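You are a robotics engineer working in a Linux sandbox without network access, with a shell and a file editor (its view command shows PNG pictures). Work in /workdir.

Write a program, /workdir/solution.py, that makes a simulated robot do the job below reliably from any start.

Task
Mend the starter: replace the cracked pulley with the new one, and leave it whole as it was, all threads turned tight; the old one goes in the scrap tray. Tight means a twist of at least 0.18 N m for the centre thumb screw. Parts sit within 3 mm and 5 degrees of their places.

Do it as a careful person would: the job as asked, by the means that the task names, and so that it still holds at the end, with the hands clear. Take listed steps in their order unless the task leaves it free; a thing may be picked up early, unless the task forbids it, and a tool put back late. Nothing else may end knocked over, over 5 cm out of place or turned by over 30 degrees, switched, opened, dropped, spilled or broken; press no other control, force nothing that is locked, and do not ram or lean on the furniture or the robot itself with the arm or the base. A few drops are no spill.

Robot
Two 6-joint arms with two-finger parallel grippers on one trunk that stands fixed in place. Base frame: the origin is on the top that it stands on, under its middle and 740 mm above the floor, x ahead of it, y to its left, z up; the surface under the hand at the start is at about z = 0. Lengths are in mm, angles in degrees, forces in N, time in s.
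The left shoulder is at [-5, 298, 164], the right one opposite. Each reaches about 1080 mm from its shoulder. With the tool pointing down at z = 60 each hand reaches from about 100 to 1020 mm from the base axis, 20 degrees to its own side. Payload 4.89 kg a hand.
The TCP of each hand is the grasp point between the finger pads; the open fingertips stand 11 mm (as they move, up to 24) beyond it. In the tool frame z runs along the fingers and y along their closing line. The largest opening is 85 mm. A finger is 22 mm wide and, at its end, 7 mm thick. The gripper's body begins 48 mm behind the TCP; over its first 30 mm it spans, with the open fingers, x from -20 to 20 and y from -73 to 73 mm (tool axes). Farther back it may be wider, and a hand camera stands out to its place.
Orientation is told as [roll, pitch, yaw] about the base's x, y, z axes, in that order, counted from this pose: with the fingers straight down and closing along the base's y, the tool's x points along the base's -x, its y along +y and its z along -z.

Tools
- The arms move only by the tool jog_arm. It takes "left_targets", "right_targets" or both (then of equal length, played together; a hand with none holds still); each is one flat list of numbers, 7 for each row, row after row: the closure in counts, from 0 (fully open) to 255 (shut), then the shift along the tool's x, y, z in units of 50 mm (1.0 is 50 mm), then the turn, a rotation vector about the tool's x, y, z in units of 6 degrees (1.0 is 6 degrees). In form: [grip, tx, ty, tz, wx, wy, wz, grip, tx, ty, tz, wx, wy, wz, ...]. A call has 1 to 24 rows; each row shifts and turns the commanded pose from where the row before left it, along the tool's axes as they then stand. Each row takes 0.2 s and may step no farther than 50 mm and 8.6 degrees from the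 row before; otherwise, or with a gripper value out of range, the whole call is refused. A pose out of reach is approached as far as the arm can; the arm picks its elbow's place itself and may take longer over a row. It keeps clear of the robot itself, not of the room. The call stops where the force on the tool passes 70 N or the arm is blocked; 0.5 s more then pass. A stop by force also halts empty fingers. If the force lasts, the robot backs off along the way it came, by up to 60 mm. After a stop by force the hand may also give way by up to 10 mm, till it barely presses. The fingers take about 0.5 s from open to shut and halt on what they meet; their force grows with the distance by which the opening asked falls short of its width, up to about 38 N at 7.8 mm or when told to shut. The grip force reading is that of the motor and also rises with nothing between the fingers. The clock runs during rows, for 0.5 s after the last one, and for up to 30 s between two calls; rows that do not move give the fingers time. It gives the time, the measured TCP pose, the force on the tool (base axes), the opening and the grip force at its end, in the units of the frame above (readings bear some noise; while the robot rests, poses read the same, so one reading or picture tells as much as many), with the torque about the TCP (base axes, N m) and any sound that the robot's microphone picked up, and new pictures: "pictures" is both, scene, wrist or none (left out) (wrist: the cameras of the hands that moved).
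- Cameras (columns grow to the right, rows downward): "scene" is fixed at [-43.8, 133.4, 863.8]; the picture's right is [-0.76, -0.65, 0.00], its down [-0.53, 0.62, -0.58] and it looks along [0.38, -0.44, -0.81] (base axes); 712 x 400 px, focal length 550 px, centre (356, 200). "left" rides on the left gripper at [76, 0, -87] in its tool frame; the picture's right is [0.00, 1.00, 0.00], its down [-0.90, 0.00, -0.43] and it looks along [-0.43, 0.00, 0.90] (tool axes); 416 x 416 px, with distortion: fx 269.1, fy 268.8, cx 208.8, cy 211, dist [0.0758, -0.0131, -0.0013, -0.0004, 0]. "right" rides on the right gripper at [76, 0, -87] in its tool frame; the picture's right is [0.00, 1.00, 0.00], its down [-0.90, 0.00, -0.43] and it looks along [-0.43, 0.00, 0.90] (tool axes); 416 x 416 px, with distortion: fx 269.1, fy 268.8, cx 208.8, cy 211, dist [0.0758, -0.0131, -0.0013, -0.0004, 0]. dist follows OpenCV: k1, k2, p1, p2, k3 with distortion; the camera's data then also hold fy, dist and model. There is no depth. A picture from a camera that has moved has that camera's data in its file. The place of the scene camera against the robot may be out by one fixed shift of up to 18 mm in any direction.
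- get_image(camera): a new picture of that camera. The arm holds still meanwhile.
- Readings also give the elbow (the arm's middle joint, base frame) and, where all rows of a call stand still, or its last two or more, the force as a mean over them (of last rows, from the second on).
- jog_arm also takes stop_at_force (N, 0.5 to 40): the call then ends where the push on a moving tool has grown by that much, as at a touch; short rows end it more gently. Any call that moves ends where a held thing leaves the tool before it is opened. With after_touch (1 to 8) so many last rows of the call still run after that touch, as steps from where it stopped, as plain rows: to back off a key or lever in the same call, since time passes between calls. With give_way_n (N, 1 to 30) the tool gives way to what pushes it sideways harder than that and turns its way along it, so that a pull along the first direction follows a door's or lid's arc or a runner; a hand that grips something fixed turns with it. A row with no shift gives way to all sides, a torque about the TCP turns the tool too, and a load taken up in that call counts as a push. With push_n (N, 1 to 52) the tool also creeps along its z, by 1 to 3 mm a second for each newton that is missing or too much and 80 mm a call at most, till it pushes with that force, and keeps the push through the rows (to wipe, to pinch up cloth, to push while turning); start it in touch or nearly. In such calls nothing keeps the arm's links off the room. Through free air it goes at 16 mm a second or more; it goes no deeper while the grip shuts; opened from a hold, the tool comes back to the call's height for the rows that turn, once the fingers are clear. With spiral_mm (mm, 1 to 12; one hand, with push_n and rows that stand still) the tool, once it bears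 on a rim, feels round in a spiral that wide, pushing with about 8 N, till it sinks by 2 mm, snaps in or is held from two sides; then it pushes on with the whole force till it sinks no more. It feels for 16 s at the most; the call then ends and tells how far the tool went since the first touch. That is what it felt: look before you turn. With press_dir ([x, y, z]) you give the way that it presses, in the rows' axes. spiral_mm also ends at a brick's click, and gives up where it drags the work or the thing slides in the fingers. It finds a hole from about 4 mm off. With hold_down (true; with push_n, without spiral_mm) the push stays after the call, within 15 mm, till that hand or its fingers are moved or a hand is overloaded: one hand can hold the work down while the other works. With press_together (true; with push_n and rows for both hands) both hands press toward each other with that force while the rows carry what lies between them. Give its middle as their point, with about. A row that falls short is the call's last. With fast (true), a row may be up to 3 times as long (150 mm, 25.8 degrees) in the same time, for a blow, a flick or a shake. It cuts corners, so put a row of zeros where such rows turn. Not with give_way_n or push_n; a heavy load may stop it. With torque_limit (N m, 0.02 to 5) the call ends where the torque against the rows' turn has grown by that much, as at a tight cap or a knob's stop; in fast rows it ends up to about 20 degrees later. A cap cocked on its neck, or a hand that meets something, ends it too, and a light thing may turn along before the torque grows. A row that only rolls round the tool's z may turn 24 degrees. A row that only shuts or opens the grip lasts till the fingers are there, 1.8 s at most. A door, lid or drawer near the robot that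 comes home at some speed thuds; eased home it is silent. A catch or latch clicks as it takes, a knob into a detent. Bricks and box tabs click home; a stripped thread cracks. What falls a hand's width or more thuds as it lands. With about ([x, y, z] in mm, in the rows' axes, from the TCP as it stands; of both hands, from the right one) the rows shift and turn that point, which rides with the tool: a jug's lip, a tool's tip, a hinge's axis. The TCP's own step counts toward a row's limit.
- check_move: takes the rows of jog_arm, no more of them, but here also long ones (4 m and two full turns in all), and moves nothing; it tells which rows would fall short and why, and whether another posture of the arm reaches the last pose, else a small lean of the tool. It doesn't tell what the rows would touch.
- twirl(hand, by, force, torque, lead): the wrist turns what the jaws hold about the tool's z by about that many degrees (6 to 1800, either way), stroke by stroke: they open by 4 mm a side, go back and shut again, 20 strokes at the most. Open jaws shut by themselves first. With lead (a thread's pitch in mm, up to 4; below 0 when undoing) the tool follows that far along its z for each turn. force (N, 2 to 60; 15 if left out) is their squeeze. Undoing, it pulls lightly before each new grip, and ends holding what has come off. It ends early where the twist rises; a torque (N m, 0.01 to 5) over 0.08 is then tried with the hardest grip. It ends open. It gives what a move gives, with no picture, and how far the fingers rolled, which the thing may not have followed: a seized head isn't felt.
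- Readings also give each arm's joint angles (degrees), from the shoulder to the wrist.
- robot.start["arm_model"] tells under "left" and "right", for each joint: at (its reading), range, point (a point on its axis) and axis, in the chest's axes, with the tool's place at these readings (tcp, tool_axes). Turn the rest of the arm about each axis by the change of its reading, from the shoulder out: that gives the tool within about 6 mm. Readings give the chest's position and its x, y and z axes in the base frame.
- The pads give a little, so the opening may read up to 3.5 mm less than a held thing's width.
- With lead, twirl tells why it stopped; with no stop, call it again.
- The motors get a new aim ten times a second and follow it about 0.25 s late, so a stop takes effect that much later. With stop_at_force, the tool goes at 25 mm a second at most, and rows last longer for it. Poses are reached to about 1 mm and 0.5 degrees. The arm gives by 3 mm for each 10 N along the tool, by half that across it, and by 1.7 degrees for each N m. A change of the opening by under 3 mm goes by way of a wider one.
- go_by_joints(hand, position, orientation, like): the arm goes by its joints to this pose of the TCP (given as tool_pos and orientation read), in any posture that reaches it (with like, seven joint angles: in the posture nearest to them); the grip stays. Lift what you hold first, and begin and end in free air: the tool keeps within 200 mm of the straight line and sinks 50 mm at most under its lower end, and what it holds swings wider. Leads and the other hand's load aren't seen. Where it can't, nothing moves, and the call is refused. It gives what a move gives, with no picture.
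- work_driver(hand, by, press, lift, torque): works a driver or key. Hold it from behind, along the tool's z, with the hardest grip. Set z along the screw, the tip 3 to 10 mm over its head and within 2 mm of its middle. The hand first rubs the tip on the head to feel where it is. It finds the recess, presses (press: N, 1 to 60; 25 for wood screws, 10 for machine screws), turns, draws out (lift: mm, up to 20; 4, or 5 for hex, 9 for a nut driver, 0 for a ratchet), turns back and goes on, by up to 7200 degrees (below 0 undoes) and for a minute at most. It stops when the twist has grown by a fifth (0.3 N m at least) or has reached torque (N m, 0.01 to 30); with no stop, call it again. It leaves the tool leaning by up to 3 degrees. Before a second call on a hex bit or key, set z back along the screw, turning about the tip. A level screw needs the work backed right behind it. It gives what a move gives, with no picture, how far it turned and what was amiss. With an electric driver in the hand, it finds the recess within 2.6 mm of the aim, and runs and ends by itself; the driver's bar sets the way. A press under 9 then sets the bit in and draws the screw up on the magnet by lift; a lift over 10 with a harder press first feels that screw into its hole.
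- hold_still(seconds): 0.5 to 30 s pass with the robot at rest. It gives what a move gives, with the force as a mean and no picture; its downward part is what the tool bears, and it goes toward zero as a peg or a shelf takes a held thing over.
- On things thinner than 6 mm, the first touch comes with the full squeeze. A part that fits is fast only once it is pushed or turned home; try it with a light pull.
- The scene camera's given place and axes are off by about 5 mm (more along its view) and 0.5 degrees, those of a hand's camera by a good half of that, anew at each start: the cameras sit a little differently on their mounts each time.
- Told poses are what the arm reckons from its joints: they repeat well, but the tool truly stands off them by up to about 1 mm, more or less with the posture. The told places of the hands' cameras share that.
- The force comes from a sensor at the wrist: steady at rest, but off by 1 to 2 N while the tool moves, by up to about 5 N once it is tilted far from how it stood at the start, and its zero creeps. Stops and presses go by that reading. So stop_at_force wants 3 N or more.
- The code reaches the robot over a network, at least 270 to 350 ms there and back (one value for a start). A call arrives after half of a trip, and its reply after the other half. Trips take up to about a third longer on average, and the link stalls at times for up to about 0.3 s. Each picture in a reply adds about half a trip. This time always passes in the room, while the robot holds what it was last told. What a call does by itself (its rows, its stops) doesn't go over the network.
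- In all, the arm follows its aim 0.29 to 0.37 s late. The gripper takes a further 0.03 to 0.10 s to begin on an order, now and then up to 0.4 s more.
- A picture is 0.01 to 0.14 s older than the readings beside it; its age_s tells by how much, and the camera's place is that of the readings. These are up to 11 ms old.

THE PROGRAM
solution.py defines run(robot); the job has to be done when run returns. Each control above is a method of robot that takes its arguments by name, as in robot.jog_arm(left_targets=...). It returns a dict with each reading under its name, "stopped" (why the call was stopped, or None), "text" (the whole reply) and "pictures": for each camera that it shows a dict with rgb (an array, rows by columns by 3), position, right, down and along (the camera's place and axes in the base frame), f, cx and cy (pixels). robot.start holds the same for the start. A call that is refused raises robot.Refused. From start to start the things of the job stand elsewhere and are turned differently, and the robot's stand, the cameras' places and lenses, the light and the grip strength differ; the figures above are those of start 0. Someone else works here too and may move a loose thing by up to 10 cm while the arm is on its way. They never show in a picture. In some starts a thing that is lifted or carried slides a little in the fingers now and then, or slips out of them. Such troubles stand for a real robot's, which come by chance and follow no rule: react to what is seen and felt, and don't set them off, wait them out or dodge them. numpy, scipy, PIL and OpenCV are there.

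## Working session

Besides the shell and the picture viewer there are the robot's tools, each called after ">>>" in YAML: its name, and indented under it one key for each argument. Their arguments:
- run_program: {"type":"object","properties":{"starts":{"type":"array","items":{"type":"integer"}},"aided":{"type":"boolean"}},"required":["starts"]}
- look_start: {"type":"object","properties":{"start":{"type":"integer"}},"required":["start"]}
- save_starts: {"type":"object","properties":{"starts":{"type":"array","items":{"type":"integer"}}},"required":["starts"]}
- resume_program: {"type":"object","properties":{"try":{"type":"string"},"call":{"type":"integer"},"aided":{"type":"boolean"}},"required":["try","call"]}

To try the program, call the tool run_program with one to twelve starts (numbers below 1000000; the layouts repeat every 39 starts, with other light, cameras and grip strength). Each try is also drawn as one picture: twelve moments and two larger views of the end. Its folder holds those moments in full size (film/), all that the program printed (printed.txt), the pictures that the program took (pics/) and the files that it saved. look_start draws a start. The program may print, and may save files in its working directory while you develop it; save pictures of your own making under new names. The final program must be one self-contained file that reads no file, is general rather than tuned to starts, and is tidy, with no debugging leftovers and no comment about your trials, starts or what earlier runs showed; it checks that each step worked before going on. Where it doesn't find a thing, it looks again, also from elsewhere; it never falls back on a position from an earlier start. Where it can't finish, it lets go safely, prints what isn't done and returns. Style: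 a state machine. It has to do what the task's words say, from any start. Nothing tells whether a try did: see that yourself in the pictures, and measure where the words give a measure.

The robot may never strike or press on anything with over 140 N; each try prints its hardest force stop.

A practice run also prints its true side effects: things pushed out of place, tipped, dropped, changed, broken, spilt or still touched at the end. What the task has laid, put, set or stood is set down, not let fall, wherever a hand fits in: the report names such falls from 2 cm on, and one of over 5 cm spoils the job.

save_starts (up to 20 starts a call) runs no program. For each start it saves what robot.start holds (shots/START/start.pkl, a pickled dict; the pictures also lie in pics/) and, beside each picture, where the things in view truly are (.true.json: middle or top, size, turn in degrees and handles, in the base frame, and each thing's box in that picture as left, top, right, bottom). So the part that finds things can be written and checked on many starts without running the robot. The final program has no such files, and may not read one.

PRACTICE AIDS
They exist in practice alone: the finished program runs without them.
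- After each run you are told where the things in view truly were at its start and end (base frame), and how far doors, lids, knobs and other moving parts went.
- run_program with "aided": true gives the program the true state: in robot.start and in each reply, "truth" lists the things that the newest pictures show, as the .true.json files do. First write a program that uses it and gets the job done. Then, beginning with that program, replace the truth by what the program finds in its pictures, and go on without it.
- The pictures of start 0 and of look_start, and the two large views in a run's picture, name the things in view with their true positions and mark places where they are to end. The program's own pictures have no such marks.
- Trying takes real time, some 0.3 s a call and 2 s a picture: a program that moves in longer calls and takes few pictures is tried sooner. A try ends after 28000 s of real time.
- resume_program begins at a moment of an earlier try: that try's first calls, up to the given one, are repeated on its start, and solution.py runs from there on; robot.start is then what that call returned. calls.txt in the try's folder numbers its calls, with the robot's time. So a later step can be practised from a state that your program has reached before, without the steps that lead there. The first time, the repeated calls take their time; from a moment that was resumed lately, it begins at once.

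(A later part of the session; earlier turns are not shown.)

```bash
cd /workdir && cat src/c_vision.py src/d_arm.py
```

```text
# ---------------------------------------------------------------- seeing

def fingertip_depth(width):
    """How far the fingertips stand beyond the TCP at an opening."""
    return float(np.interp(width, [0, 18, 26, 41, 55, 68, 85], [24.6, 24.8, 24.3, 22.9, 20.4, 17.2, 11.3]))


def bench_colour(rgb):
    """The middle colour of a picture's green pixels."""
    rgb = rgb.reshape(-1, 3).astype(float)
    green = rgb[(rgb[:, 1] > 1.015 * np.maximum(rgb[:, 0], rgb[:, 2])) & (rgb[:, 1] > 60)]
    green = green if len(green) > 2000 else rgb
    return np.median(green / (green[:, 1:2] + 1), axis=0) * np.median(green[:, 1])


def camera_frame(picture):
    frame = pose(picture['position'])
    u, _, vt = np.linalg.svd(np.array([picture['right'], picture['down'], picture['along']]).T)
    frame[:3, :3] = u @ vt
    return frame


class View:
    """A picture of a hand camera, with the hand as it stood.

    `mount` is the correction of the camera's told place, `held` the part in the fingers and its pose.
    """

    def __init__(self, picture, bench, mount, hand, width, held=None):
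        self.lens = (picture['f'], picture.get('fy', picture['f']), picture['cx'], picture['cy'])
        self.dist = picture.get('dist', np.zeros(5))
        self.image = ((picture['rgb'] + 3.0) / bench).astype(np.float32)
        self.told = camera_frame(picture)
        self.camera = nudged(self.told, mount)
        self.hand, self.width, self.held = hand, width, held

    def project(self, points, camera=None):
        camera = self.camera if camera is None else camera
        local = (points - camera[:3, 3]) @ camera[:3, :3]
        depth = np.maximum(local[..., 2], 1.0)
        x, y = np.clip(local[..., 0] / depth, -1.5, 1.5), np.clip(local[..., 1] / depth, -1.5, 1.5)
        k1, k2, p1, p2, k3 = self.dist
        r2 = x * x + y * y
        gain = 1 + r2 * (k1 + r2 * (k2 + r2 * k3))
        fx, fy, cx, cy = self.lens
        return np.stack([fx * (x * gain + 2 * p1 * x * y + p2 * (r2 + 2 * x * x)) + cx,
                         fy * (y * gain + p1 * (r2 + 2 * y * y) + 2 * p2 * x * y) + cy], axis=-1)

    def sample(self, pixels, image=None):
        """The picture's values at an array (rows x columns x 2) of pixel positions."""
        return cv2.remap(self.image if image is None else image, pixels.astype(np.float32), None,
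                         cv2.INTER_LINEAR, borderMode=cv2.BORDER_REPLICATE)

    def sees(self, points, past_load=True):
        """Which points lie in the picture, hidden neither by the gripper nor by what it holds."""
        pixels = self.project(points)
        rows, columns = self.image.shape[:2]
        clear = ((pixels > 2) & (pixels < [columns - 3, rows - 3])).all(axis=-1)
        to_hand = np.linalg.inv(self.hand)
        eye, local = carried_by(to_hand, self.camera[:3, 3]), carried_by(to_hand, points)
        tip = -fingertip_depth(self.width) - 1.5
        for x in (-20, -12, 0, 12):
            share = (x - eye[0]) / np.maximum(local[..., 0] - eye[0], 1e-6)
            y, z = np.abs(eye[1] + share * (local[..., 1] - eye[1])), eye[2] + share * (local[..., 2] - eye[2])
            finger = (z > (tip if x > -20 else tip + 36)) & (y > self.width / 2 - 2.5) & (y < self.width / 2 + 11 + 0.8 * (z - tip - 8).clip(0))
            clear &= ~((share < 1) & (finger | (z > 36)))
        if self.held is not None and past_load:
            part, frame = self.held
            for z, radius in part.body:
                middle = carried_by(frame, [*part.middle, z])
                share = (middle[2] - self.camera[2, 3]) / (points[..., 2] - self.camera[2, 3])
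                crossing = self.camera[:2, 3] + share[..., None] * (points[..., :2] - self.camera[:2, 3])
                clear &= (share > 1) | (np.linalg.norm(crossing - middle[:2], axis=-1) > radius + 1.5)
        return clear

    def hue(self, name):
        """A picture of how surely each pixel is of a colour class, from 0 to 1."""
        red, green, blue = np.moveaxis(np.log(cv2.GaussianBlur(self.image, (0, 0), 0.8)), -1, 0)
        u, v = red - green, blue - green
        margins = {
            'bench': lambda: np.minimum(0.5 + (0.1 - np.hypot(u, v)) / 0.06, (green + 1.0) / 0.3),
            'blue': lambda: (v - u - 0.2) / 0.3,
            'red': lambda: (u + 0.3 * v - 0.6) / 0.3,
            'brown': lambda: np.minimum((u - v - 0.25) / 0.2, (0.85 - u) / 0.2),
            'brass': lambda: np.minimum(np.maximum((u - v - 0.2) / 0.2, (green - 0.3) / 0.1), (0.6 - u) / 0.2),
            'white': lambda: np.minimum(np.minimum((u + v - 0.06) / 0.1, (0.35 - np.abs(u - v)) / 0.1), (green + 0.45) / 0.3),
            'black': lambda: (-0.45 - np.maximum(red, blue)) / 0.25,
        }
        return margins[name]().clip(0, 1)

    def plan(self, name, grid, z):
        """A colour class laid out on a level grid of points, and where that grid is seen."""
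        points = np.dstack([grid, np.full(grid.shape[:2], float(z))])
        seen = self.sees(points)
        return self.sample(self.project(points), self.hue(name)) * seen, seen

    def shows_colour(self, part, frame):
        """Whether a round part's colour is there in the picture, all round its axis."""
        height, radius, _ = part.patch
        ring = carried_by(frame, [radius * heading(angle) + [0, 0, height] for angle in range(0, 360, 15)])
        seen = self.sees(ring)
        return seen.sum() > 6 and self.sample(self.project(ring)[None], self.hue(part.hue))[0, seen].mean() > 0.6

    def showing(self, part, frame):
        """The rows of a part's edges that should show, were it at that pose."""
        points = carried_by(frame, part.edges[:, :3])
        facing = ((self.camera[:3, 3] - points) * (part.edges[:, 3:6] @ frame[:3, :3].T)).sum(axis=1)
        in_hand = self.held is not None and self.held[0] is part and gap(self.held[1][:3, 3], frame[:3, 3]) < 25 \
            and abs(self.held[1][2, 3] - frame[2, 3]) < 15
        return part.edges[(facing * part.edges[:, 9] >= 0) & self.sees(points, not in_hand)]

    def edges_near(self, rows, frame, reach):
        """For each edge sample: the nearby pixel where the picture has such an edge, its normal, its strength."""
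        points, normals = carried_by(frame, rows[:, :3]), rows[:, 3:6] @ frame[:3, :3].T
        pixels = self.project(points)
        along = self.project(points + 0.1 * np.cross(frame[:3, 2], normals)) - pixels
        across = along[:, ::-1] * [1, -1] / np.linalg.norm(along, axis=1, keepdims=True)
        across *= np.sign(((self.project(points + 0.1 * normals) - pixels) * across).sum(axis=1, keepdims=True))
        offsets = np.arange(-reach - 2, reach + 2.01, 0.25)
        profile = (self.sample(pixels[:, None] + offsets[:, None] * across[:, None]) * rows[:, None, 6:9]).sum(axis=2)
        slope = -4 * gaussian_filter1d(profile, 2.5, axis=1, order=1)
        slope = np.where(rows[:, 10:], np.abs(slope), slope)
        before, at, after = slope[:, 7:-9], slope[:, 8:-8], slope[:, 9:-7]
        peaks = at * (at >= before) * (at > after)
        best = (np.arange(len(rows)), (peaks * np.exp(-0.7 * (offsets[8:-8] / reach) ** 2)).argmax(axis=1))
        curve = np.minimum(before[best] - 2 * at[best] + after[best], -1e-9)
        found = offsets[8:-8][best[1]] + 0.25 * np.clip(0.5 * (before[best] - after[best]) / curve, -1, 1)
        return pixels + found[:, None] * across, across, peaks[best]


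@dataclass
class Fit:
    frame: np.ndarray
    quality: float      # the share of the showing edge samples that are met in the pictures
    cover: float        # the share of all edge samples that show, in the best picture
    mount: np.ndarray


ON_A_SURFACE = (30, 30, 0.2, 0, 0, 30)
AT_ANY_HEIGHT = (30, 30, 5, 0, 0, 30)
EDGE_STRENGTH = 0.035


def refine(views, part, frame, freedom=ON_A_SURFACE, axes=None, mount_freedom=(0,) * 6, reaches=(4, 3, 2, 2), seeds=None):
    """Least-squares fit of a part's edges to pictures.

    `freedom` is how far each of the six coordinates may be off, in the frame `axes`; `mount_freedom` is the same for
    the camera.
    """
    axes = frame if axes is None else axes
    rest = np.linalg.inv(axes) @ frame
    spread = np.array([*freedom, *mount_freedom], float)
    spread[5] *= part.period > 0
    free = np.flatnonzero(spread)
    state = np.zeros(12)
    cameras = [view.camera for view in views]

    def misses(values):
        at = nudged(axes, values[:6]) @ rest
        return np.concatenate([((view.project(carried_by(at, rows[:, :3]), nudged(camera, values[6:])) - pixels) * across).sum(axis=1)
                               for view, camera, rows, pixels, across, _ in matches])

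    for reach in reaches:
        matches = []
        for view, camera, frame in zip(views, cameras, seeds or [nudged(axes, state[:6]) @ rest] * len(views)):
            view.camera = nudged(camera, state[6:])
            rows = view.showing(part, frame)
            if len(rows):
                matches.append((view, camera, rows, *view.edges_near(rows, frame, reach)))
            view.camera = camera
        seeds = None
        if not matches:
            return Fit(frame, 0.0, 0.0, state[6:])
        strength = np.concatenate([match[5] for match in matches])
        for _ in range(3):
            miss = misses(state)
            slopes = np.column_stack([(misses(state + 0.01 * np.eye(12)[i]) - miss) / 0.01 for i in free])
            weight = (strength / EDGE_STRENGTH - 0.5).clip(0, 1) / (1 + (miss / max(0.2 * reach, 1.5 * np.median(np.abs(miss)))) ** 2) / 0.5 ** 2
            normal = slopes.T @ (weight[:, None] * slopes) + np.diag(spread[free] ** -2)
            state[free] -= np.linalg.solve(normal, slopes.T @ (weight * miss) + state[free] / spread[free] ** 2)
    met = (np.abs(misses(state)) < 0.9) & (strength > EDGE_STRENGTH)
    cover = max(len(match[2]) for match in matches) / len(part.edges)
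    return Fit(nudged(axes, state[:6]) @ rest, float(met.mean()), cover, state[6:])


def search(view, part, frame, shift, turn, step, turn_step):
    """The pose near `frame` at which the part's edges have the most contrast, by trying all on a grid."""
    image = cv2.GaussianBlur(view.image, (0, 0), max(0.5, 0.4 * step * view.lens[0] / np.linalg.norm(view.camera[:3, 3] - frame[:3, 3])))
    offsets = np.arange(-round(shift / step), round(shift / step) + 1) * step
    shifts = np.array([(x, y, 0) for x in offsets for y in offsets])
    turns = np.arange(-round(turn / turn_step), round(turn / turn_step) + 1) * turn_step if part.period else [0]
    best, best_score = frame, -np.inf
    for angle in turns:
        turned = nudged(frame, [0, 0, 0, 0, 0, angle])
        rows = view.showing(part, turned)
        if len(rows) == 0:
            continue
        inside, outside = (view.sample(view.project(carried_by(turned, rows[:, :3] + side * rows[:, 3:6]) + shifts[:, None]), image)
                           for side in (-max(step, 1.0), max(step, 1.0)))
        contrast = ((inside - outside) * rows[:, 6:9]).sum(axis=2)
        score = np.where(rows[:, 10], np.abs(contrast), contrast).clip(-0.1, 0.3).sum(axis=1) / (len(rows) + 5)
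        if score.max() > best_score:
            best, best_score = pose(shifts[score.argmax()]) @ turned, score.max()
    return best


def level_grid(centre, half, step):
    offsets = np.arange(-half, half + step / 2, step)
    return np.dstack(np.meshgrid(centre[0] + offsets, centre[1] + offsets, indexing='ij'))


def candidates(view, part, centre, half, z):
    """Places within `half` of a centre where a patch of the part's colour and size lies, the likeliest first."""
    height, inner, outer = part.patch
    step = min(3.0, inner / 2)
    grid = level_grid(centre, half + outer, step)
    hue, seen = view.plan(part.hue, grid, z + height)
    distance = np.linalg.norm(level_grid((0, 0), step * math.ceil(outer / step + 1), step), axis=2)

    def ring_mean(radius, least):
        ring = (np.abs(distance - radius) < step).astype(np.float32)
        total, count = (cv2.filter2D(a.astype(np.float32), -1, ring, borderType=cv2.BORDER_CONSTANT) for a in (hue, seen))
        return total / np.maximum(count, least * ring.sum())

    score = cv2.GaussianBlur(ring_mean(inner, 0.7) - ring_mean(outer, 0.3), (0, 0), 0.3 * (outer - inner) / step / 2)
    peaks = np.argwhere((score == cv2.dilate(score, np.ones((9, 9)))) & (score > 0.2))
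    return [grid[i, j] for i, j in sorted(peaks, key=lambda ij: -score[ij[0], ij[1]])[:4]]


def match(view, part, frame, shift, turn, freedom=ON_A_SURFACE):
    """Fit a part that lies within a shift and a turn of a pose."""
    if shift > 3:
        frame = search(view, part, frame, shift, turn, 2.0, min(12.0, 180 / part.radius))
        turn = turn if part.period == 180 else min(turn, 12)
    return refine([view], part, search(view, part, frame, 2.4, turn, 0.8, min(6.0, 120 / part.radius)), freedom)


def discover(view, part, centre, half, z, freedom=ON_A_SURFACE):
    """All fits of a part that stands at height z within `half` of a centre, the best first."""
    fits = [match(view, part, pose([x, y, z]), 10, part.period / 2, freedom) for x, y in candidates(view, part, centre, half, z)]
    return sorted(fits, key=lambda fit: -fit.quality * min(1.0, fit.cover / 0.5))


# ---------------------------------------------------------------- the arms

# The hand's frame is at the TCP, with z up while the fingers point down and the camera toward -x.
# A stance is that frame as [x, y, z, lean about x, lean about y, yaw], the yaw counted through whole turns.
TOOL_AXES = np.diag([-1.0, 1.0, -1.0])
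FULL_OPENING = 85.2
WRIST_RANGE = 166.0
WRIST_OFFSET = 134.0    # of the wrist from the upright plane in which the arm bends
WRIST_HEIGHT = 242.0    # of the wrist over the TCP
GIVE = 0.3              # mm for each newton along the tool
HAND_OUTLINE = ((40, 0, 60), (0, 63, 40), (0, -63, 40), (-88, 0, 87))


def stance(position, yaw):
    return np.array([*position, 0, 0, yaw], float)


def frame_of(st):
    return nudged(pose(st[:3], st[5]), [0, 0, 0, st[3], st[4], 0])


def stance_of(frame, near_yaw):
    yaw = near_yaw + wrapped(yaw_of(frame) - near_yaw)
    lean = np.degrees(Rotation.from_matrix(pose(yaw=yaw)[:3, :3].T @ frame[:3, :3]).as_rotvec())
    return np.array([*frame[:3, 3], lean[0], lean[1], yaw])


def lean_of(frame):
    """How far a frame is turned about its y axis from the upright."""
    return math.degrees(math.atan2(-frame[2, 0], frame[2, 2]))


def raised(st, height):
    return st + [0, 0, height, 0, 0, 0]


def turned(st, angle):
    return st + [0, 0, 0, 0, 0, angle]


class Arm:
    """One arm with its gripper and camera.  Rows are relative, so it keeps track of the commanded stance, `aim`."""

    def __init__(self, robot, side):
        self.robot, self.side = robot, side
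        model = robot.start['arm_model'][side]
        self.base = np.array(model['point'][0]) + robot.start['chest position']
        self.wrist_sense = math.copysign(1, model['axis'][-1][2])
        self.read(robot.start)
        self.aim, self.landings, self.waiting = self.at.copy(), 1, []
        self.opening, self.load = FULL_OPENING, None
        self.bench, self.mount, self.calibrated = None, np.zeros(6), False
        self.camera_to_hand, self.looks = np.linalg.inv(camera_frame(robot.start['pictures'][side])) @ self.frame, 0

    def read(self, reply):
        self.frame = pose(reply[f'{self.side}_tool_pos'])
        self.frame[:3, :3] = Rotation.from_euler('xyz', reply[f'{self.side}_orientation'], degrees=True).as_matrix()
        wrist = reply[f'{self.side}_joint angles'][-1]
        self.at = stance_of(self.frame, self.wrist_sense * wrist + self.bearing(self.frame[:3, 3]))
        self.force = np.array(reply[f'{self.side}_contact_force'], float)
        self.twist = float(reply[f'{self.side}_moment'][2])
        self.width = float(reply[f'{self.side}_width'])

    def bearing(self, point):
        return math.degrees(math.atan2(point[1] - self.base[1], point[0] - self.base[0]))

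    def swing_at(self, st):
        """The direction of the plane in which the arm bends at a stance, and where its wrist is then."""
        wrist = carried_by(frame_of(st), (0, 0, WRIST_HEIGHT))
        return self.bearing(wrist) + self.wrist_sense * math.degrees(math.asin(min(1.0, WRIST_OFFSET / gap(wrist, self.base)))), wrist

    def wrist_at(self, st):
        """About what the last joint would read at a stance."""
        return self.wrist_sense * (st[5] - self.swing_at(st)[0])

    def may_stand(self, st, other):
        """A rough and lenient test of a stance against the arm's reach and the other arm's foot."""
        swing, wrist = self.swing_at(st)
        radius = gap(wrist, self.base)
        return (radius > 230 and math.hypot(math.sqrt(radius ** 2 - WRIST_OFFSET ** 2) - 100, wrist[2] - self.base[2]) < 818
                and abs(swing) < 170 and abs(st[5] - swing) < 175
                and all(gap(point, other.base) > 92 for point in carried_by(frame_of(st), HAND_OUTLINE)))

    def ways(self, frame):
        """The stances that give a frame, within the wrist's range."""
        nearest = stance_of(frame, self.at[5])
        return [st for st in (turned(nearest, a) for a in (-360, 0, 360)) if abs(self.wrist_at(st)) < WRIST_RANGE]

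    def row(self, shift=(0, 0, 0), turn=(0, 0, 0)):
        return [round(255 * (1 - self.opening / FULL_OPENING)), *(TOOL_AXES @ shift / 50), *(TOOL_AXES @ turn / 6)]

    def rows(self, path, step, turn_step):
        """The rows that lead from the aim through a list of stances, leg by leg."""
        legs = []
        for here, there in zip([self.aim, *path], path):
            count = math.ceil(max(np.linalg.norm((there - here)[:3]) / step, np.linalg.norm((there - here)[3:]) / turn_step))
            frames = [frame_of(here + (there - here) * i / max(count, 1)) for i in range(count + 1)]
            legs.append([self.row(*np.split(change_between(a, b), 2)) for a, b in zip(frames, frames[1:])])
        return legs

    def reaches(self, path):
        """How many stances of a path the arm would get through."""
        step = 40.0
        while sum(map(len, legs := self.rows(path, step, min(step / 3, 100)))) > 24:
            step *= 1.3
        flat = [float(value) for leg in legs for row in leg for value in row]
        if not flat:
            return len(path)
        short = re.search(r'fall short: row (\d+)', self.robot.check_move(**{f'{self.side}_targets': flat})['text'])
        return int(np.searchsorted(np.cumsum([len(leg) for leg in legs]), int(short[1]))) if short else len(path)

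    def play(self, rows, end, later=False, **options):
        """Send rows that end at a stance, or keep them for the next call.  Returns whether they ran to their end."""
        self.waiting += rows
        self.aim = end.copy()
        whole = True
        while self.waiting and not later:
            rows, self.waiting = self.waiting[:24], self.waiting[24:]
            try:
                reply = self.robot.jog_arm(**{f'{self.side}_targets': [float(value) for row in rows for value in row]},
                                           pictures='none', **options)
            except self.robot.Refused as refusal:
                self.waiting, self.aim = [], self.at.copy()
                raise Trouble(f'a move was refused: {refusal}') from None
            self.read(reply)
            if reply['stopped'] or 'out of reach' in reply['text']:
                whole, self.waiting, self.aim, self.landings = False, [], self.at.copy(), 1
        if self.load is not None and self.width < self.load.part.grip.width - 4:
            raise Dropped(self)
        return whole

    def move(self, *path, step=48.0, later=False, **options):
        """Go through stances.  Each free landing also tells a little about where the aim truly is."""
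        force = self.force
        whole = self.play(sum(self.rows(path, step, 8.4), []) + [self.row()] * (not later), path[-1], later, **options)
        if whole and not later and np.linalg.norm(self.force - force) < 2:
            self.landings += 1
            self.aim += (self.at - self.aim) / min(self.landings, 4)
        return whole

    def follow(self, path):
        """Go along a route without cutting the corners after its first rise and before its last descent."""
        for stretch in (path[:1], path[1:-1]):
            self.move(*stretch, later=True)
            self.waiting.append(self.row())
        return self.move(path[-1])

    def roll(self, angle, row_angle=23.0, before=0, after=0, **options):
        """Turn about the tool's own axis, with rows at rest before and after."""
        count = math.ceil(abs(angle) / row_angle)
        rows = [self.row()] * before + [self.row(turn=(0, 0, angle / max(count, 1)))] * count + [self.row()] * after
        whole = self.play(rows, stance_of(nudged(frame_of(self.aim), [0, 0, 0, 0, 0, angle]), self.aim[5] + angle), **options)
        if 'push_n' in options:
            self.aim[2] = self.at[2] - GIVE * options['push_n']
        return whole

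    def rest(self):
        """Stand still for steady readings."""
        self.play([self.row()] * 3, self.aim)

    def ease(self):
        """Stop pushing, with the next call."""
        self.move(raised(self.aim, max(0.0, self.at[2] - 0.3 - self.aim[2])), later=True)

    def open_to(self, opening, later=False):
        self.opening = opening
        self.play([self.row()], self.aim, later)

    def look(self):
        picture = self.robot.get_image(camera=self.side)['pictures'][self.side]
        told, self.looks = camera_frame(picture), self.looks + 1
        self.camera_to_hand = nudged(self.camera_to_hand, change_between(told @ self.camera_to_hand, self.frame) / self.looks)
        self.frame = told @ self.camera_to_hand
        self.at = stance_of(self.frame, self.at[5])
        if self.bench is None:
            self.bench = bench_colour(picture['rgb'])
        held = None if self.load is None else (self.load.part, self.load.frame)
        return View(picture, self.bench, self.mount, self.frame, self.width, held)


class Dropped(Trouble):
    """The thing has left the fingers."""

    def __init__(self, arm):
        super().__init__(f'the {arm.load.part.name} slipped out of the fingers')
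        arm.load.put(arm.load.frame)
        arm.load.astray, arm.load = True, None
```

```bash
cd /workdir && cat src/e_room.py src/f_skills.py
```

```text
# ---------------------------------------------------------------- the workplace

class Thing:
    """A part and where it is: in the base frame, or against the thing or hand that bears it."""

    def __init__(self, part, offset=None, base=None):
        self.part, self.offset, self.base = part, offset, base
        self.astray = False     # it has fallen, or may have

    @property
    def frame(self):
        return self.offset if self.base is None else self.base.frame @ self.offset

    @property
    def position(self):
        return self.frame[:3, 3]

    @property
    def in_hand(self):
        return isinstance(self.base, Arm) or isinstance(self.base, Thing) and self.base.in_hand

    def put(self, frame, base=None):
        self.offset, self.base = frame if base is None else np.linalg.inv(base.frame) @ frame, base


@dataclass
class Seat:
    """Where a thing is to go."""
    base: Thing         # None for the bare bench
    offset: np.ndarray
    period: float       # the turn after which it fits again; 0 if any way round will do
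    entry: float = 0.0  # how far above its seat it may first touch
    play: float = 2.5   # how far from it it may end
    bears: bool = True  # whether the thing is known by the base's pose from then on

    @property
    def frame(self):
        return self.offset if self.base is None else self.base.frame @ self.offset

    def turns(self):
        return np.arange(0, 360, self.period or 15)

    def holds(self, thing):
        if thing.in_hand or thing.astray:
            return False
        change = change_between(self.frame, thing.frame)
        return np.linalg.norm(change[:3]) < self.play and (not self.period or abs(wrapped(change[5], self.period)) < 3.5)


class Room:
    """A map of where the bench is bare and of how high anything unknown may stand on it."""
    CELL, TALL = 5.0, 285.0

    def __init__(self):
        self.grid = level_grid((250, -250), 600, self.CELL)
        self.bare = np.zeros(self.grid.shape[:2], bool)
        self.height = np.full(self.grid.shape[:2], self.TALL, np.float32)

    def cell(self, points):
        index = np.round((np.asarray(points)[..., :2] - self.grid[0, 0]) / self.CELL).astype(int).clip(0, len(self.grid) - 1)
        return index[..., 0], index[..., 1]

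    def within(self, centre, radius):
        return np.linalg.norm(self.grid - centre[:2], axis=2) < radius

    def add(self, view, things):
        """A line of sight that ends on the bench, the mat or a known thing runs through free air."""
        self.bare |= view.plan('bench', self.grid, 0)[0] > 0.5
        blocked = ((view.hue('bench') < 0.3) & (view.hue('black') < 0.3)).astype(np.uint8)
        for thing in things:
            rim = np.array([(thing.part.radius + 8) * heading(a) + [0, 0, z] for a in range(0, 360, 20) for z in (0, thing.part.height)])
            cv2.fillConvexPoly(blocked, cv2.convexHull(view.project(rim + thing.position).astype(np.int32)), 0)
        for operation, size in ((cv2.MORPH_OPEN, 4), (cv2.MORPH_CLOSE, 21), (cv2.MORPH_OPEN, 21)):
            blocked = cv2.morphologyEx(blocked, operation, cv2.getStructuringElement(cv2.MORPH_ELLIPSE, (size, size)))
        for z in np.arange(0, self.TALL, 25):
            points = np.dstack([self.grid, np.full(self.height.shape, z)])
            free = view.sees(points) & (view.sample(view.project(points), blocked) == 0)
            self.height[free] = np.minimum(self.height[free], z)

    def heights(self, things=()):
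        """The height map with known things on it, all grown by a margin."""
        heights = self.height.copy()
        for thing in things:
            near = self.within(thing.position, thing.part.radius)
            heights[near] = np.maximum(heights[near], thing.position[2] + thing.part.height)
        return cv2.dilate(heights, cv2.getStructuringElement(cv2.MORPH_ELLIPSE, (5, 5)))

    def lowest(self, heights, arm, stances):
        """For each stance, the least TCP height at which the hand and its load clear the map."""
        finger, tip = arm.width / 2 + 8, -fingertip_depth(arm.width)
        outline = [(x, s * y, z) for s in (1, -1) for x, y, z in
                   ((11, finger, tip), (-11, finger, tip), (20, 73, 35), (-20, 73, 35), (-100, 22, 62), (55, 25, 125))]
        if arm.load is not None:
            part = arm.load.part
            outline += [*carried_by(arm.load.offset, [r * part.radius * heading(a) + [0, 0, z] for a in range(0, 360, 45)
                                                      for r, z in ((0.4, 0), (1, 0), (1, part.height))])]
        points = np.array([carried_by(frame_of(st * [1, 1, 0, 1, 1, 1]), outline) for st in stances])
        return (heights[self.cell(points)] - points[..., 2]).max(axis=1)


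# ---------------------------------------------------------------- finding, picking and placing

HIGH = 330.0        # a TCP height that clears everything on the bench
LOW_THINGS = 38.0   # what is no higher may be missing from the map
HOVER = 45.0        # over a grip, to look at the thing
PARKING = {'left': (-20, 450), 'right': (-150, 520)}        # bearing and distance from the arm's foot
LOOKOUTS = {'left': [((280, 60), -90), ((280, -120), -90), ((280, -300), -90), ((470, -260), -90),
                     ((200, -150), -150), ((420, -420), -90), ((450, -50), 0), ((250, 100), -170)],
            'right': [((200, -740), 30), ((340, -600), 60), ((380, -400), 90), ((300, -190), 130), ((480, -650), 90), ((470, -200), 130)]}


def grip_frame(thing, turn, lean):
    """The hand's frame for a grip: turned against the thing, and leaning about its closing line.

    The more it leans, the nearer to the pads' low corners it holds the thing, so that these go no deeper.
    """
    grip = thing.part.grip
    across = nudged(thing.frame, [*grip.point, 0, 0, turn])
    sine, cosine = abs(math.sin(math.radians(lean))), math.cos(math.radians(lean))
    aside = np.clip(11 - (grip.depth - 2 * cosine) / max(sine, 1e-6), 0, 9)
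    height = (grip.depth - (11 - aside) * sine) / cosine
    return nudged(nudged(across, [0, 0, 0, 0, lean - lean_of(across), 0]),
                  [-math.copysign(aside, lean), 0, fingertip_depth(grip.width) - height, 0, 0, 0])


class Handling:
    """What both arms can do with the things on the bench."""

    def __init__(self, robot):
        self.left, self.right = Arm(robot, 'left'), Arm(robot, 'right')
        self.room = Room()
        self.things = []

    def other(self, arm):
        return self.right if arm is self.left else self.left

    def standing(self):
        return [thing for thing in self.things if not thing.in_hand]

    # ---- getting about

    def detours(self, arm, start, goal):
        """Ways from one stance to another, as the stances between: straight, by a place to turn, or round the arm's foot."""
        ways = [[], [stance(start[:3], goal[5])], [stance(goal[:3], start[5])]]
        middle = (start[:3] + goal[:3]) / 2
        for away in (90, 170):
            aside = middle + away * heading(self.other(arm).bearing(middle))
            ways.append([stance(aside, start[5]), stance(aside, goal[5])])
        first, sweep = arm.bearing(start), arm.bearing(goal) - arm.bearing(start)
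        near, far = gap(start, arm.base), gap(goal, arm.base)
        for radius in ((near + far) / 2, 265, 300) if abs(sweep) > 30 else ():
            ways.append([stance(arm.base + np.interp(t, (0, 0.25, 0.75, 1), (near, radius, radius, far)) * heading(first + t * sweep),
                                start[5] + t * (goal[5] - start[5])) for t in np.linspace(0, 1, math.ceil(abs(sweep) / 20) + 1)[1:-1]])
        return ways

    def route(self, arm, goal, then=()):
        """The lowest clear path to a stance from which the stances `then` are in reach too, or None."""
        start, other = arm.aim, self.other(arm)
        if not all(arm.may_stand(st, other) for st in (goal, *then)):
            return None
        heights = self.room.heights(self.standing()).clip(LOW_THINGS)
        options = []
        for between in self.detours(arm, start, goal):
            way = np.array([start, *between, goal])
            run = np.cumsum([0, *(np.linalg.norm(np.diff(way[:, :2], axis=0), axis=1) + np.linalg.norm(np.diff(way[:, 3:], axis=0), axis=1) + 1e-3)])
            marks = np.union1d(run, np.arange(0, run[-1], 15))
            passed = np.column_stack([np.interp(marks, run, column) for column in way.T])
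            clear = maximum_filter1d(self.room.lowest(heights, arm, passed) + 10, 3)
            clear[[0, -1]] = np.maximum(clear[[0, -1]], (start[2], goal[2]))
            for floor in (clear, np.maximum(clear, HIGH))[:1 + (clear.min() < HIGH)]:
                corners = taut_line(marks, floor)
                passed[:, 2] = np.interp(marks, marks[corners], floor[corners])
                options.append((run[-1] + 4 * floor.max(), passed.copy(), np.union1d(corners, np.searchsorted(marks, run))))
        paths = ([*passed[corners], goal] for _, passed, corners in sorted(options, key=lambda option: option[0])
                 if all(arm.may_stand(st, other) for st in passed[1:]))
        for path in islice(paths, 8):
            reached = arm.reaches([*path, *then])
            if reached == len(path) + len(then):
                return path
            if reached >= len(path) or reached == len(path) - 1 and path[-2][2] > goal[2]:
                break
        return None

    def travel(self, arm, goal):
        path = self.route(arm, goal)
        if path is None or not arm.follow(path):
            raise Trouble(f'the {arm.side} arm does not get to {np.round(goal[:3])}')

    def park(self, arm):
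        bearing, distance = PARKING[arm.side]
        self.travel(arm, stance([*(arm.base + distance * heading(bearing))[:2], HIGH], arm.at[5] + bearing - arm.bearing(arm.at)))

    def can_work_at(self, arm, st):
        """Whether a stance is in reach from above, with some room for corrections."""
        inward = heading(self.other(arm).bearing(st) if arm is self.left else arm.bearing(st))
        nearer = st + [*(-3 * inward[:2]), -3, 0, 0, 0]
        return self.route(arm, raised(st, HOVER), [st, turned(nearer, 3), turned(nearer, -3)]) is not None

    def awkwardness(self, arm, st, heights):
        """A cost for working at a stance: the hand near something tall, or its camera toward the other arm."""
        other = self.other(arm)
        crowding = max(0.0, 1 - (gap(st, other.base) - 130) / 130)
        return (0.03 * min(100.0, max(0.0, self.room.lowest(heights, arm, [st])[0] - st[2] - 30))
                + 3 * crowding * (1 + math.cos(math.radians(st[5] - other.bearing(st)))))

    # ---- looking

    def recognise(self, arm, view, thing):
        """Correct a thing's pose from a picture.  Returns whether the picture shows it."""
        part, freedom = thing.part, ON_A_SURFACE if arm.calibrated else AT_ANY_HEIGHT
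        if thing.base is not None:
            if not self.recognise(arm, view, thing.base):
                return False
            if part is PAWL:
                fits = [match(view, part, thing.frame, 2, 8, freedom)]
            else:
                fits = [refine([view], part, thing.frame, (0.5, 0.5, 0.2, 0, 0, 1.5))]
                if not part.period or fits[0].quality < 0.6:
                    return fits[0].quality > 0.55 or view.shows_colour(part, thing.frame)
        else:
            fits = [match(view, part, thing.frame, 8, 12, freedom)]
            if fits[0].quality < 0.72:
                fits = [fit for fit in discover(view, part, thing.position, 170, thing.position[2], freedom)
                        if fit.quality > 0.75 and fit.cover > 0.3] + fits
        if fits[0].quality < 0.6 or fits[0].cover < 0.15:
            return False
        self.accept(thing, fits[0], thing.position[2])
        return True

    @staticmethod
    def accept(thing, fit, z):
        """Take over a fit, keeping the known height and, of the turns that look alike, the one nearest to the last."""
        yaw = yaw_of(fit.frame)
        if thing.offset is not None:
            yaw = yaw_of(thing.frame) + (wrapped(yaw - yaw_of(thing.frame), thing.part.period) if thing.part.period else 0)
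        thing.put(pose([*fit.frame[:2, 3], z], yaw), thing.base)

    def look_from(self, arm, position, yaw):
        """A picture with the hand upright at a place, or None if that is out of reach."""
        for st in sorted(arm.ways(pose(position, yaw)), key=lambda st: abs(st[5] - arm.at[5])):
            path = self.route(arm, st)
            if path is not None and arm.follow(path):
                return arm.look()
        return None

    def look_down_on(self, arm, point, height, back):
        """Yield pictures of a point from above, each from another side."""
        for yaw in arm.at[5] + np.array([0, -80, 80, 160, -160, -40, 40]):
            if view := self.look_from(arm, [*(point + back * heading(yaw))[:2], height], yaw):
                yield view

    def look_about(self, arm):
        """Yield pictures of the bench from high up."""
        for point, yaw in LOOKOUTS[arm.side]:
            if view := self.look_from(arm, [*point, HIGH], yaw):
                yield view

    @staticmethod
    def sighting(views, part, z):
        """The best fit of a part anywhere in these pictures, or None."""
        fits = [fit for view in views for fit in discover(view, part, (250, -250), 520, z, AT_ANY_HEIGHT)
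                if fit.quality > 0.75 and fit.cover > 0.22]
        return max(fits, default=None, key=lambda fit: sum(other.quality ** 4 * other.cover for other in fits
                                                           if gap(other.frame[:3, 3], fit.frame[:3, 3]) < 15))

    def scan(self, arm, wanted):
        """Look about until each wanted thing is seen, at the height given with it, and map the bench on the way."""
        views, missing = [], dict(wanted)
        for view in self.look_about(arm):
            views.append(view)
            if len(views) >= 4:
                for thing, z in list(missing.items()):
                    if fit := self.sighting(views, thing.part, z):
                        self.accept(thing, fit, missing.pop(thing))
                if not missing:
                    break
        if missing:
            raise Trouble('not to be seen: ' + ', '.join(thing.part.name for thing in missing))
        self.things += [thing for thing in wanted if thing not in self.things]
        for view in views:
            self.room.add(view, self.things)

    def find(self, arm, thing):
        """Look for a thing that is not where it was thought to be: first round about there, then everywhere."""
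        for height, back in ((150, 60), (270, 40)):
            for view in islice(self.look_down_on(arm, thing.position, height, back), 2):
                if self.recognise(arm, view, thing):
                    return
        bearer = thing
        while bearer.base is not None:
            bearer = bearer.base
        for view in self.look_about(arm):
            if fit := self.sighting([view], bearer.part, bearer.position[2]):
                moved = gap(fit.frame[:3, 3], bearer.position) > 15
                self.accept(bearer, fit, bearer.position[2])
                if moved:
                    return
                break
        thing.astray = thing.part.grip is not None
        raise Trouble(f'the {thing.part.name} is not to be seen')

    def calibrate(self, arm, thing):
        """Find how the camera truly sits on the hand, from pictures of one thing with the wrist turned all ways."""
        arm.open_to(FULL_OPENING, later=True)
        views, frames, places = [], [], [(0, 105), (55, 135), (25, 200)]
        wrists = sorted((-130, -65, 0, 65, 130), reverse=arm.wrist_at(arm.at) > 0)
        for index, wrist in enumerate(wrists):
            yaw = arm.wrist_sense * (wrist - arm.wrist_at(stance(thing.position, 0)))
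            for back, z in places[index % 2:] + places[:index % 2]:
                if view := self.look_from(arm, [*(thing.position + back * heading(yaw))[:2], z], yaw):
                    if not self.recognise(arm, view, thing):
                        self.find(arm, thing)
                        raise Trouble(f'the {thing.part.name} was not where it had been')
                    views.append(view)
                    frames.append(refine([view], thing.part, thing.frame, AT_ANY_HEIGHT, reaches=(8, 5, 3, 2)).frame)
                    break
        fit = refine(views, thing.part, thing.frame, (30, 30, 0.01, 0, 0, 30), mount_freedom=(2, 2, 4, 0.2, 0.2, 0.2), seeds=frames)
        if len(views) < 3 or fit.quality < 0.7:
            raise Trouble(f'the pictures of the {thing.part.name} do not agree')
        arm.mount, arm.calibrated = fit.mount, True
        self.accept(thing, fit, thing.position[2])

    @staticmethod
    def check_load(arm, view):
        """Measure how the held thing sits in the fingers; it may have slid down in them."""
        thing = arm.load
        axes = nudged(arm.frame, [0, 0, 5 - fingertip_depth(arm.width), 0, 0, 0])
        fits = [(refine([view], thing.part, pose((0, 0, -slid)) @ thing.frame, (0.7, 0.4, 0.7, 0, 0.5, 2), axes, reaches=(3, 2, 2)), slid)
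                for slid in np.arange(0, 14, 1.5)]
        fit, _ = max(fits, key=lambda pair: pair[0].quality - 0.015 * pair[1])
        if fit.quality > 0.4:
            thing.put(fit.frame, arm)
        return fit.quality

    # ---- picking and placing

    def placings(self, arm, seat, in_hand, from_yaw, heights):
        """(cost, turn on the seat, stance) for each way to set a thing on a seat, the cheapest first."""
        options = []
        for turn in seat.turns():
            for st in arm.ways(nudged(seat.frame, [0, 0, 0, 0, 0, turn]) @ np.linalg.inv(in_hand)):
                if arm.may_stand(st, self.other(arm)):
                    options.append((abs(st[5] - from_yaw) / 100 + self.awkwardness(arm, st, heights), turn, st))
        return sorted(options, key=lambda option: option[0])

    def choose_grip(self, arm, thing, seat, grips):
        """The best of some grips (turn, lean) and its stance, if possible such that the thing can be set on its seat too."""
        heights, options, placings = self.room.heights(), [], {}
        for turn, lean in grips:
            hand = grip_frame(thing, turn, lean)
            for st in (st for st in arm.ways(hand) if arm.may_stand(st, self.other(arm))):
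                cost = abs(st[5] - arm.at[5]) / 100 + self.awkwardness(arm, st, heights) + abs(lean) / 4 + self.crowding(thing, st)
                ends = []
                if seat is not None:
                    kind = (lean, st[5]) if seat.period else lean
                    if kind not in placings:
                        placings[kind] = self.placings(arm, seat, np.linalg.inv(hand) @ thing.frame, st[5], heights)
                    ends = placings[kind]
                    cost += ends[0][0] if ends else 50
                options.append((cost, turn, lean, st, ends))
        fallback, hopeless = None, []
        for _, turn, lean, st, ends in sorted(options, key=lambda option: option[0]):
            if (fallback is None or ends and not any(ends is known for known in hopeless)) and self.can_work_at(arm, st):
                if seat is None or any(self.can_work_at(arm, end) for _, _, end in ends[:8]):
                    return turn, lean, st
                fallback = fallback or (turn, lean, st)
                hopeless.append(ends)
        if fallback is None:
            raise OutOfReach(f'the {thing.part.name} is out of reach')
        return fallback

    def crowding(self, thing, st):
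        return 0.0

    def hover_over(self, arm, thing, seat=None, grips=None):
        """Bring the open hand over a thing and see it there.  Returns the stance in which to grip it."""
        arm.open_to(thing.part.grip.opening, later=True)
        for _ in range(4):
            turn, lean, planned = self.choose_grip(arm, thing, seat, grips or product(thing.part.grip.turns, (0, -12, 12)))
            self.travel(arm, raised(planned, HOVER))
            if not self.recognise(arm, arm.look(), thing):
                self.find(arm, thing)
                continue
            st = stance_of(grip_frame(thing, turn, lean), planned[5])
            if gap(st, planned) < 8 and abs(st[5] - planned[5]) < 8:
                return st
        raise Trouble(f'the {thing.part.name} does not stay where it was seen')

    @staticmethod
    def descend(arm, st):
        """Lower the open hand round a thing."""
        arm.move(raised(st, 30))
        if not arm.move(st, step=5, stop_at_force=7):
            arm.move(raised(arm.aim, HOVER))
            raise Trouble('the fingers met something on their way down')

    @staticmethod
    def take_hold(arm, thing):
        """Note a thing as held, centred between the fingers."""
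        offset = np.linalg.inv(arm.frame) @ thing.frame
        offset[1, 3] -= carried_by(offset, thing.part.grip.point)[1]
        thing.offset, thing.base, arm.load = offset, arm, thing

    def pick(self, arm, thing, st):
        """Grip a thing at a stance and lift it a little."""
        grip = thing.part.grip
        self.descend(arm, st)
        arm.open_to(grip.squeeze, later=True)
        arm.rest()
        if abs(arm.width - grip.width) > 2.5:
            arm.open_to(grip.opening, later=True)
            arm.move(raised(arm.aim, HOVER))
            raise Trouble(f'the fingers did not close on the {thing.part.name}')
        frame, base = thing.frame, thing.base
        self.take_hold(arm, thing)
        if not arm.move(raised(arm.aim, 12), step=4, stop_at_force=10):
            arm.move(st, step=4, stop_at_force=15)
            self.let_go(arm, frame, base)
            raise Trouble(f'the {thing.part.name} does not come free')

    @staticmethod
    def lower(arm, st, seat):
        """Feel the held thing down to a stance.  Returns whether it has got there."""
        if not arm.move(np.array([*st[:2], arm.aim[2], *st[3:]]), raised(st, seat.entry + 4), step=5, stop_at_force=7):
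            return False
        free = arm.force[2]
        for depth in (2, 4.5, 7):
            if not arm.move(raised(st, -depth), step=1.3, stop_at_force=4) or arm.force[2] - free > 1.5:
                break
        for radius in (0, 0.8, 1.5) if seat.entry else ():
            if arm.at[2] - st[2] < 2:
                break
            here = np.array([*st[:2], arm.aim[2], *st[3:]])
            twist = 2 * radius if seat.period else 0
            circle = [here + [*(radius * heading(a))[:2], 0, 0, 0, twist * math.sin(math.radians(2 * a))] for a in range(0, 450, 45)]
            arm.play(sum(arm.rows([here, *circle, here], 3, 4), []) + [arm.row()] * 6, here,
                     push_n=5, press_dir=[float(value) for value in -TOOL_AXES @ arm.frame[2, :3]])
            arm.aim[2] = arm.at[2] - 5 * GIVE
        return abs(arm.at[2] - st[2]) < (2 if seat.entry else 6)

    @staticmethod
    def let_go(arm, frame, base=None):
        thing, arm.load = arm.load, None
        thing.put(frame, base)
        arm.ease()
        arm.open_to(thing.part.grip.opening, later=True)
        arm.move(raised(arm.aim, HOVER))

    def place(self, arm, seat):
        """Set the held thing on a seat.  Returns whether that has worked; if not, the thing is still held."""
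        thing = arm.load
        for _ in range(5):
            options = self.placings(arm, seat, thing.offset, arm.at[5], self.room.heights())
            turn, planned = next(((turn, st) for _, turn, st in options if self.can_work_at(arm, st)), (None, None))
            if planned is None:
                return False
            hover = max(seat.entry + 12, LOW_THINGS + 10 - seat.frame[2, 3])
            self.travel(arm, raised(planned, hover))
            view = arm.look()
            self.check_load(arm, view)
            if seat.base is not None and not self.recognise(arm, view, seat.base):
                self.find(arm, seat.base)
                continue
            frame = nudged(seat.frame, [0, 0, 0, 0, 0, turn])
            st = stance_of(frame @ np.linalg.inv(thing.offset), planned[5])
            if gap(st, planned) > 8 or abs(st[5] - planned[5]) > 8:
                continue
            if self.lower(arm, st, seat):
                self.let_go(arm, frame, seat.base if seat.bears else None)
                return True
            arm.move(raised(st, hover), step=10)
            if seat.base is None:
                self.room.bare &= ~self.room.within(frame[:3, 3], thing.part.radius + 30)
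                return False
        return False

    def bench_seat(self, thing, near, arms):
        """A bare spot of the bench near a point, clear of everything, where all these arms can work."""
        bare = self.room.bare.copy()
        for other in self.standing():
            if other is not thing:
                bare &= ~self.room.within(other.position, other.part.radius + 5)
        room, from_tall = (cv2.distanceTransform(mask.astype(np.uint8), cv2.DIST_L2, 5) * Room.CELL for mask in (bare, self.room.height < 120))
        cost = np.linalg.norm(self.room.grid - near[:2], axis=2) + 2 * (150 - from_tall).clip(0) + 3 * (thing.part.radius + 35 - room).clip(0)
        for arm in (self.left, self.right):
            cost += 3 * ((310 if arm in arms else 240) - np.linalg.norm(self.room.grid - arm.base[:2], axis=2)).clip(0)
        cost += 3 * (200 - np.linalg.norm(self.room.grid, axis=2)).clip(0)
        cost[room < thing.part.radius + 15] = np.inf
        for _ in range(8):
            spot = self.room.grid[np.unravel_index(cost.argmin(), cost.shape)]
            if np.isfinite(cost.min()) and self.can_work_at(arms[0], stance([*spot, 25], arms[0].bearing(spot))):
                return Seat(None, pose([*spot, 0]), 0, play=10)
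            cost[self.room.within(spot, 50)] = np.inf
        raise Trouble(f'there is no room on the bench for the {thing.part.name}')

    def resting_place(self, arm, thing):
        """Where a thing can be set down for a while."""
        return self.bench_seat(thing, thing.position, [arm])

    def transfer(self, arm, thing, seat):
        """Take a thing to its seat and see that it is there.  If it won't go there, set it down to be gripped anew."""
        if seat.holds(thing):
            return
        if arm.load is not thing:
            self.pick(arm, thing, self.hover_over(arm, thing, seat))
        if not self.place(arm, seat):
            self.place(arm, self.resting_place(arm, thing))
            raise Trouble(f'the {thing.part.name} does not go into its place from this grip')
        if not self.recognise(arm, arm.look(), thing):
            self.find(arm, thing)
        if not seat.holds(thing):
            raise Trouble(f'the {thing.part.name} does not sit right')
```

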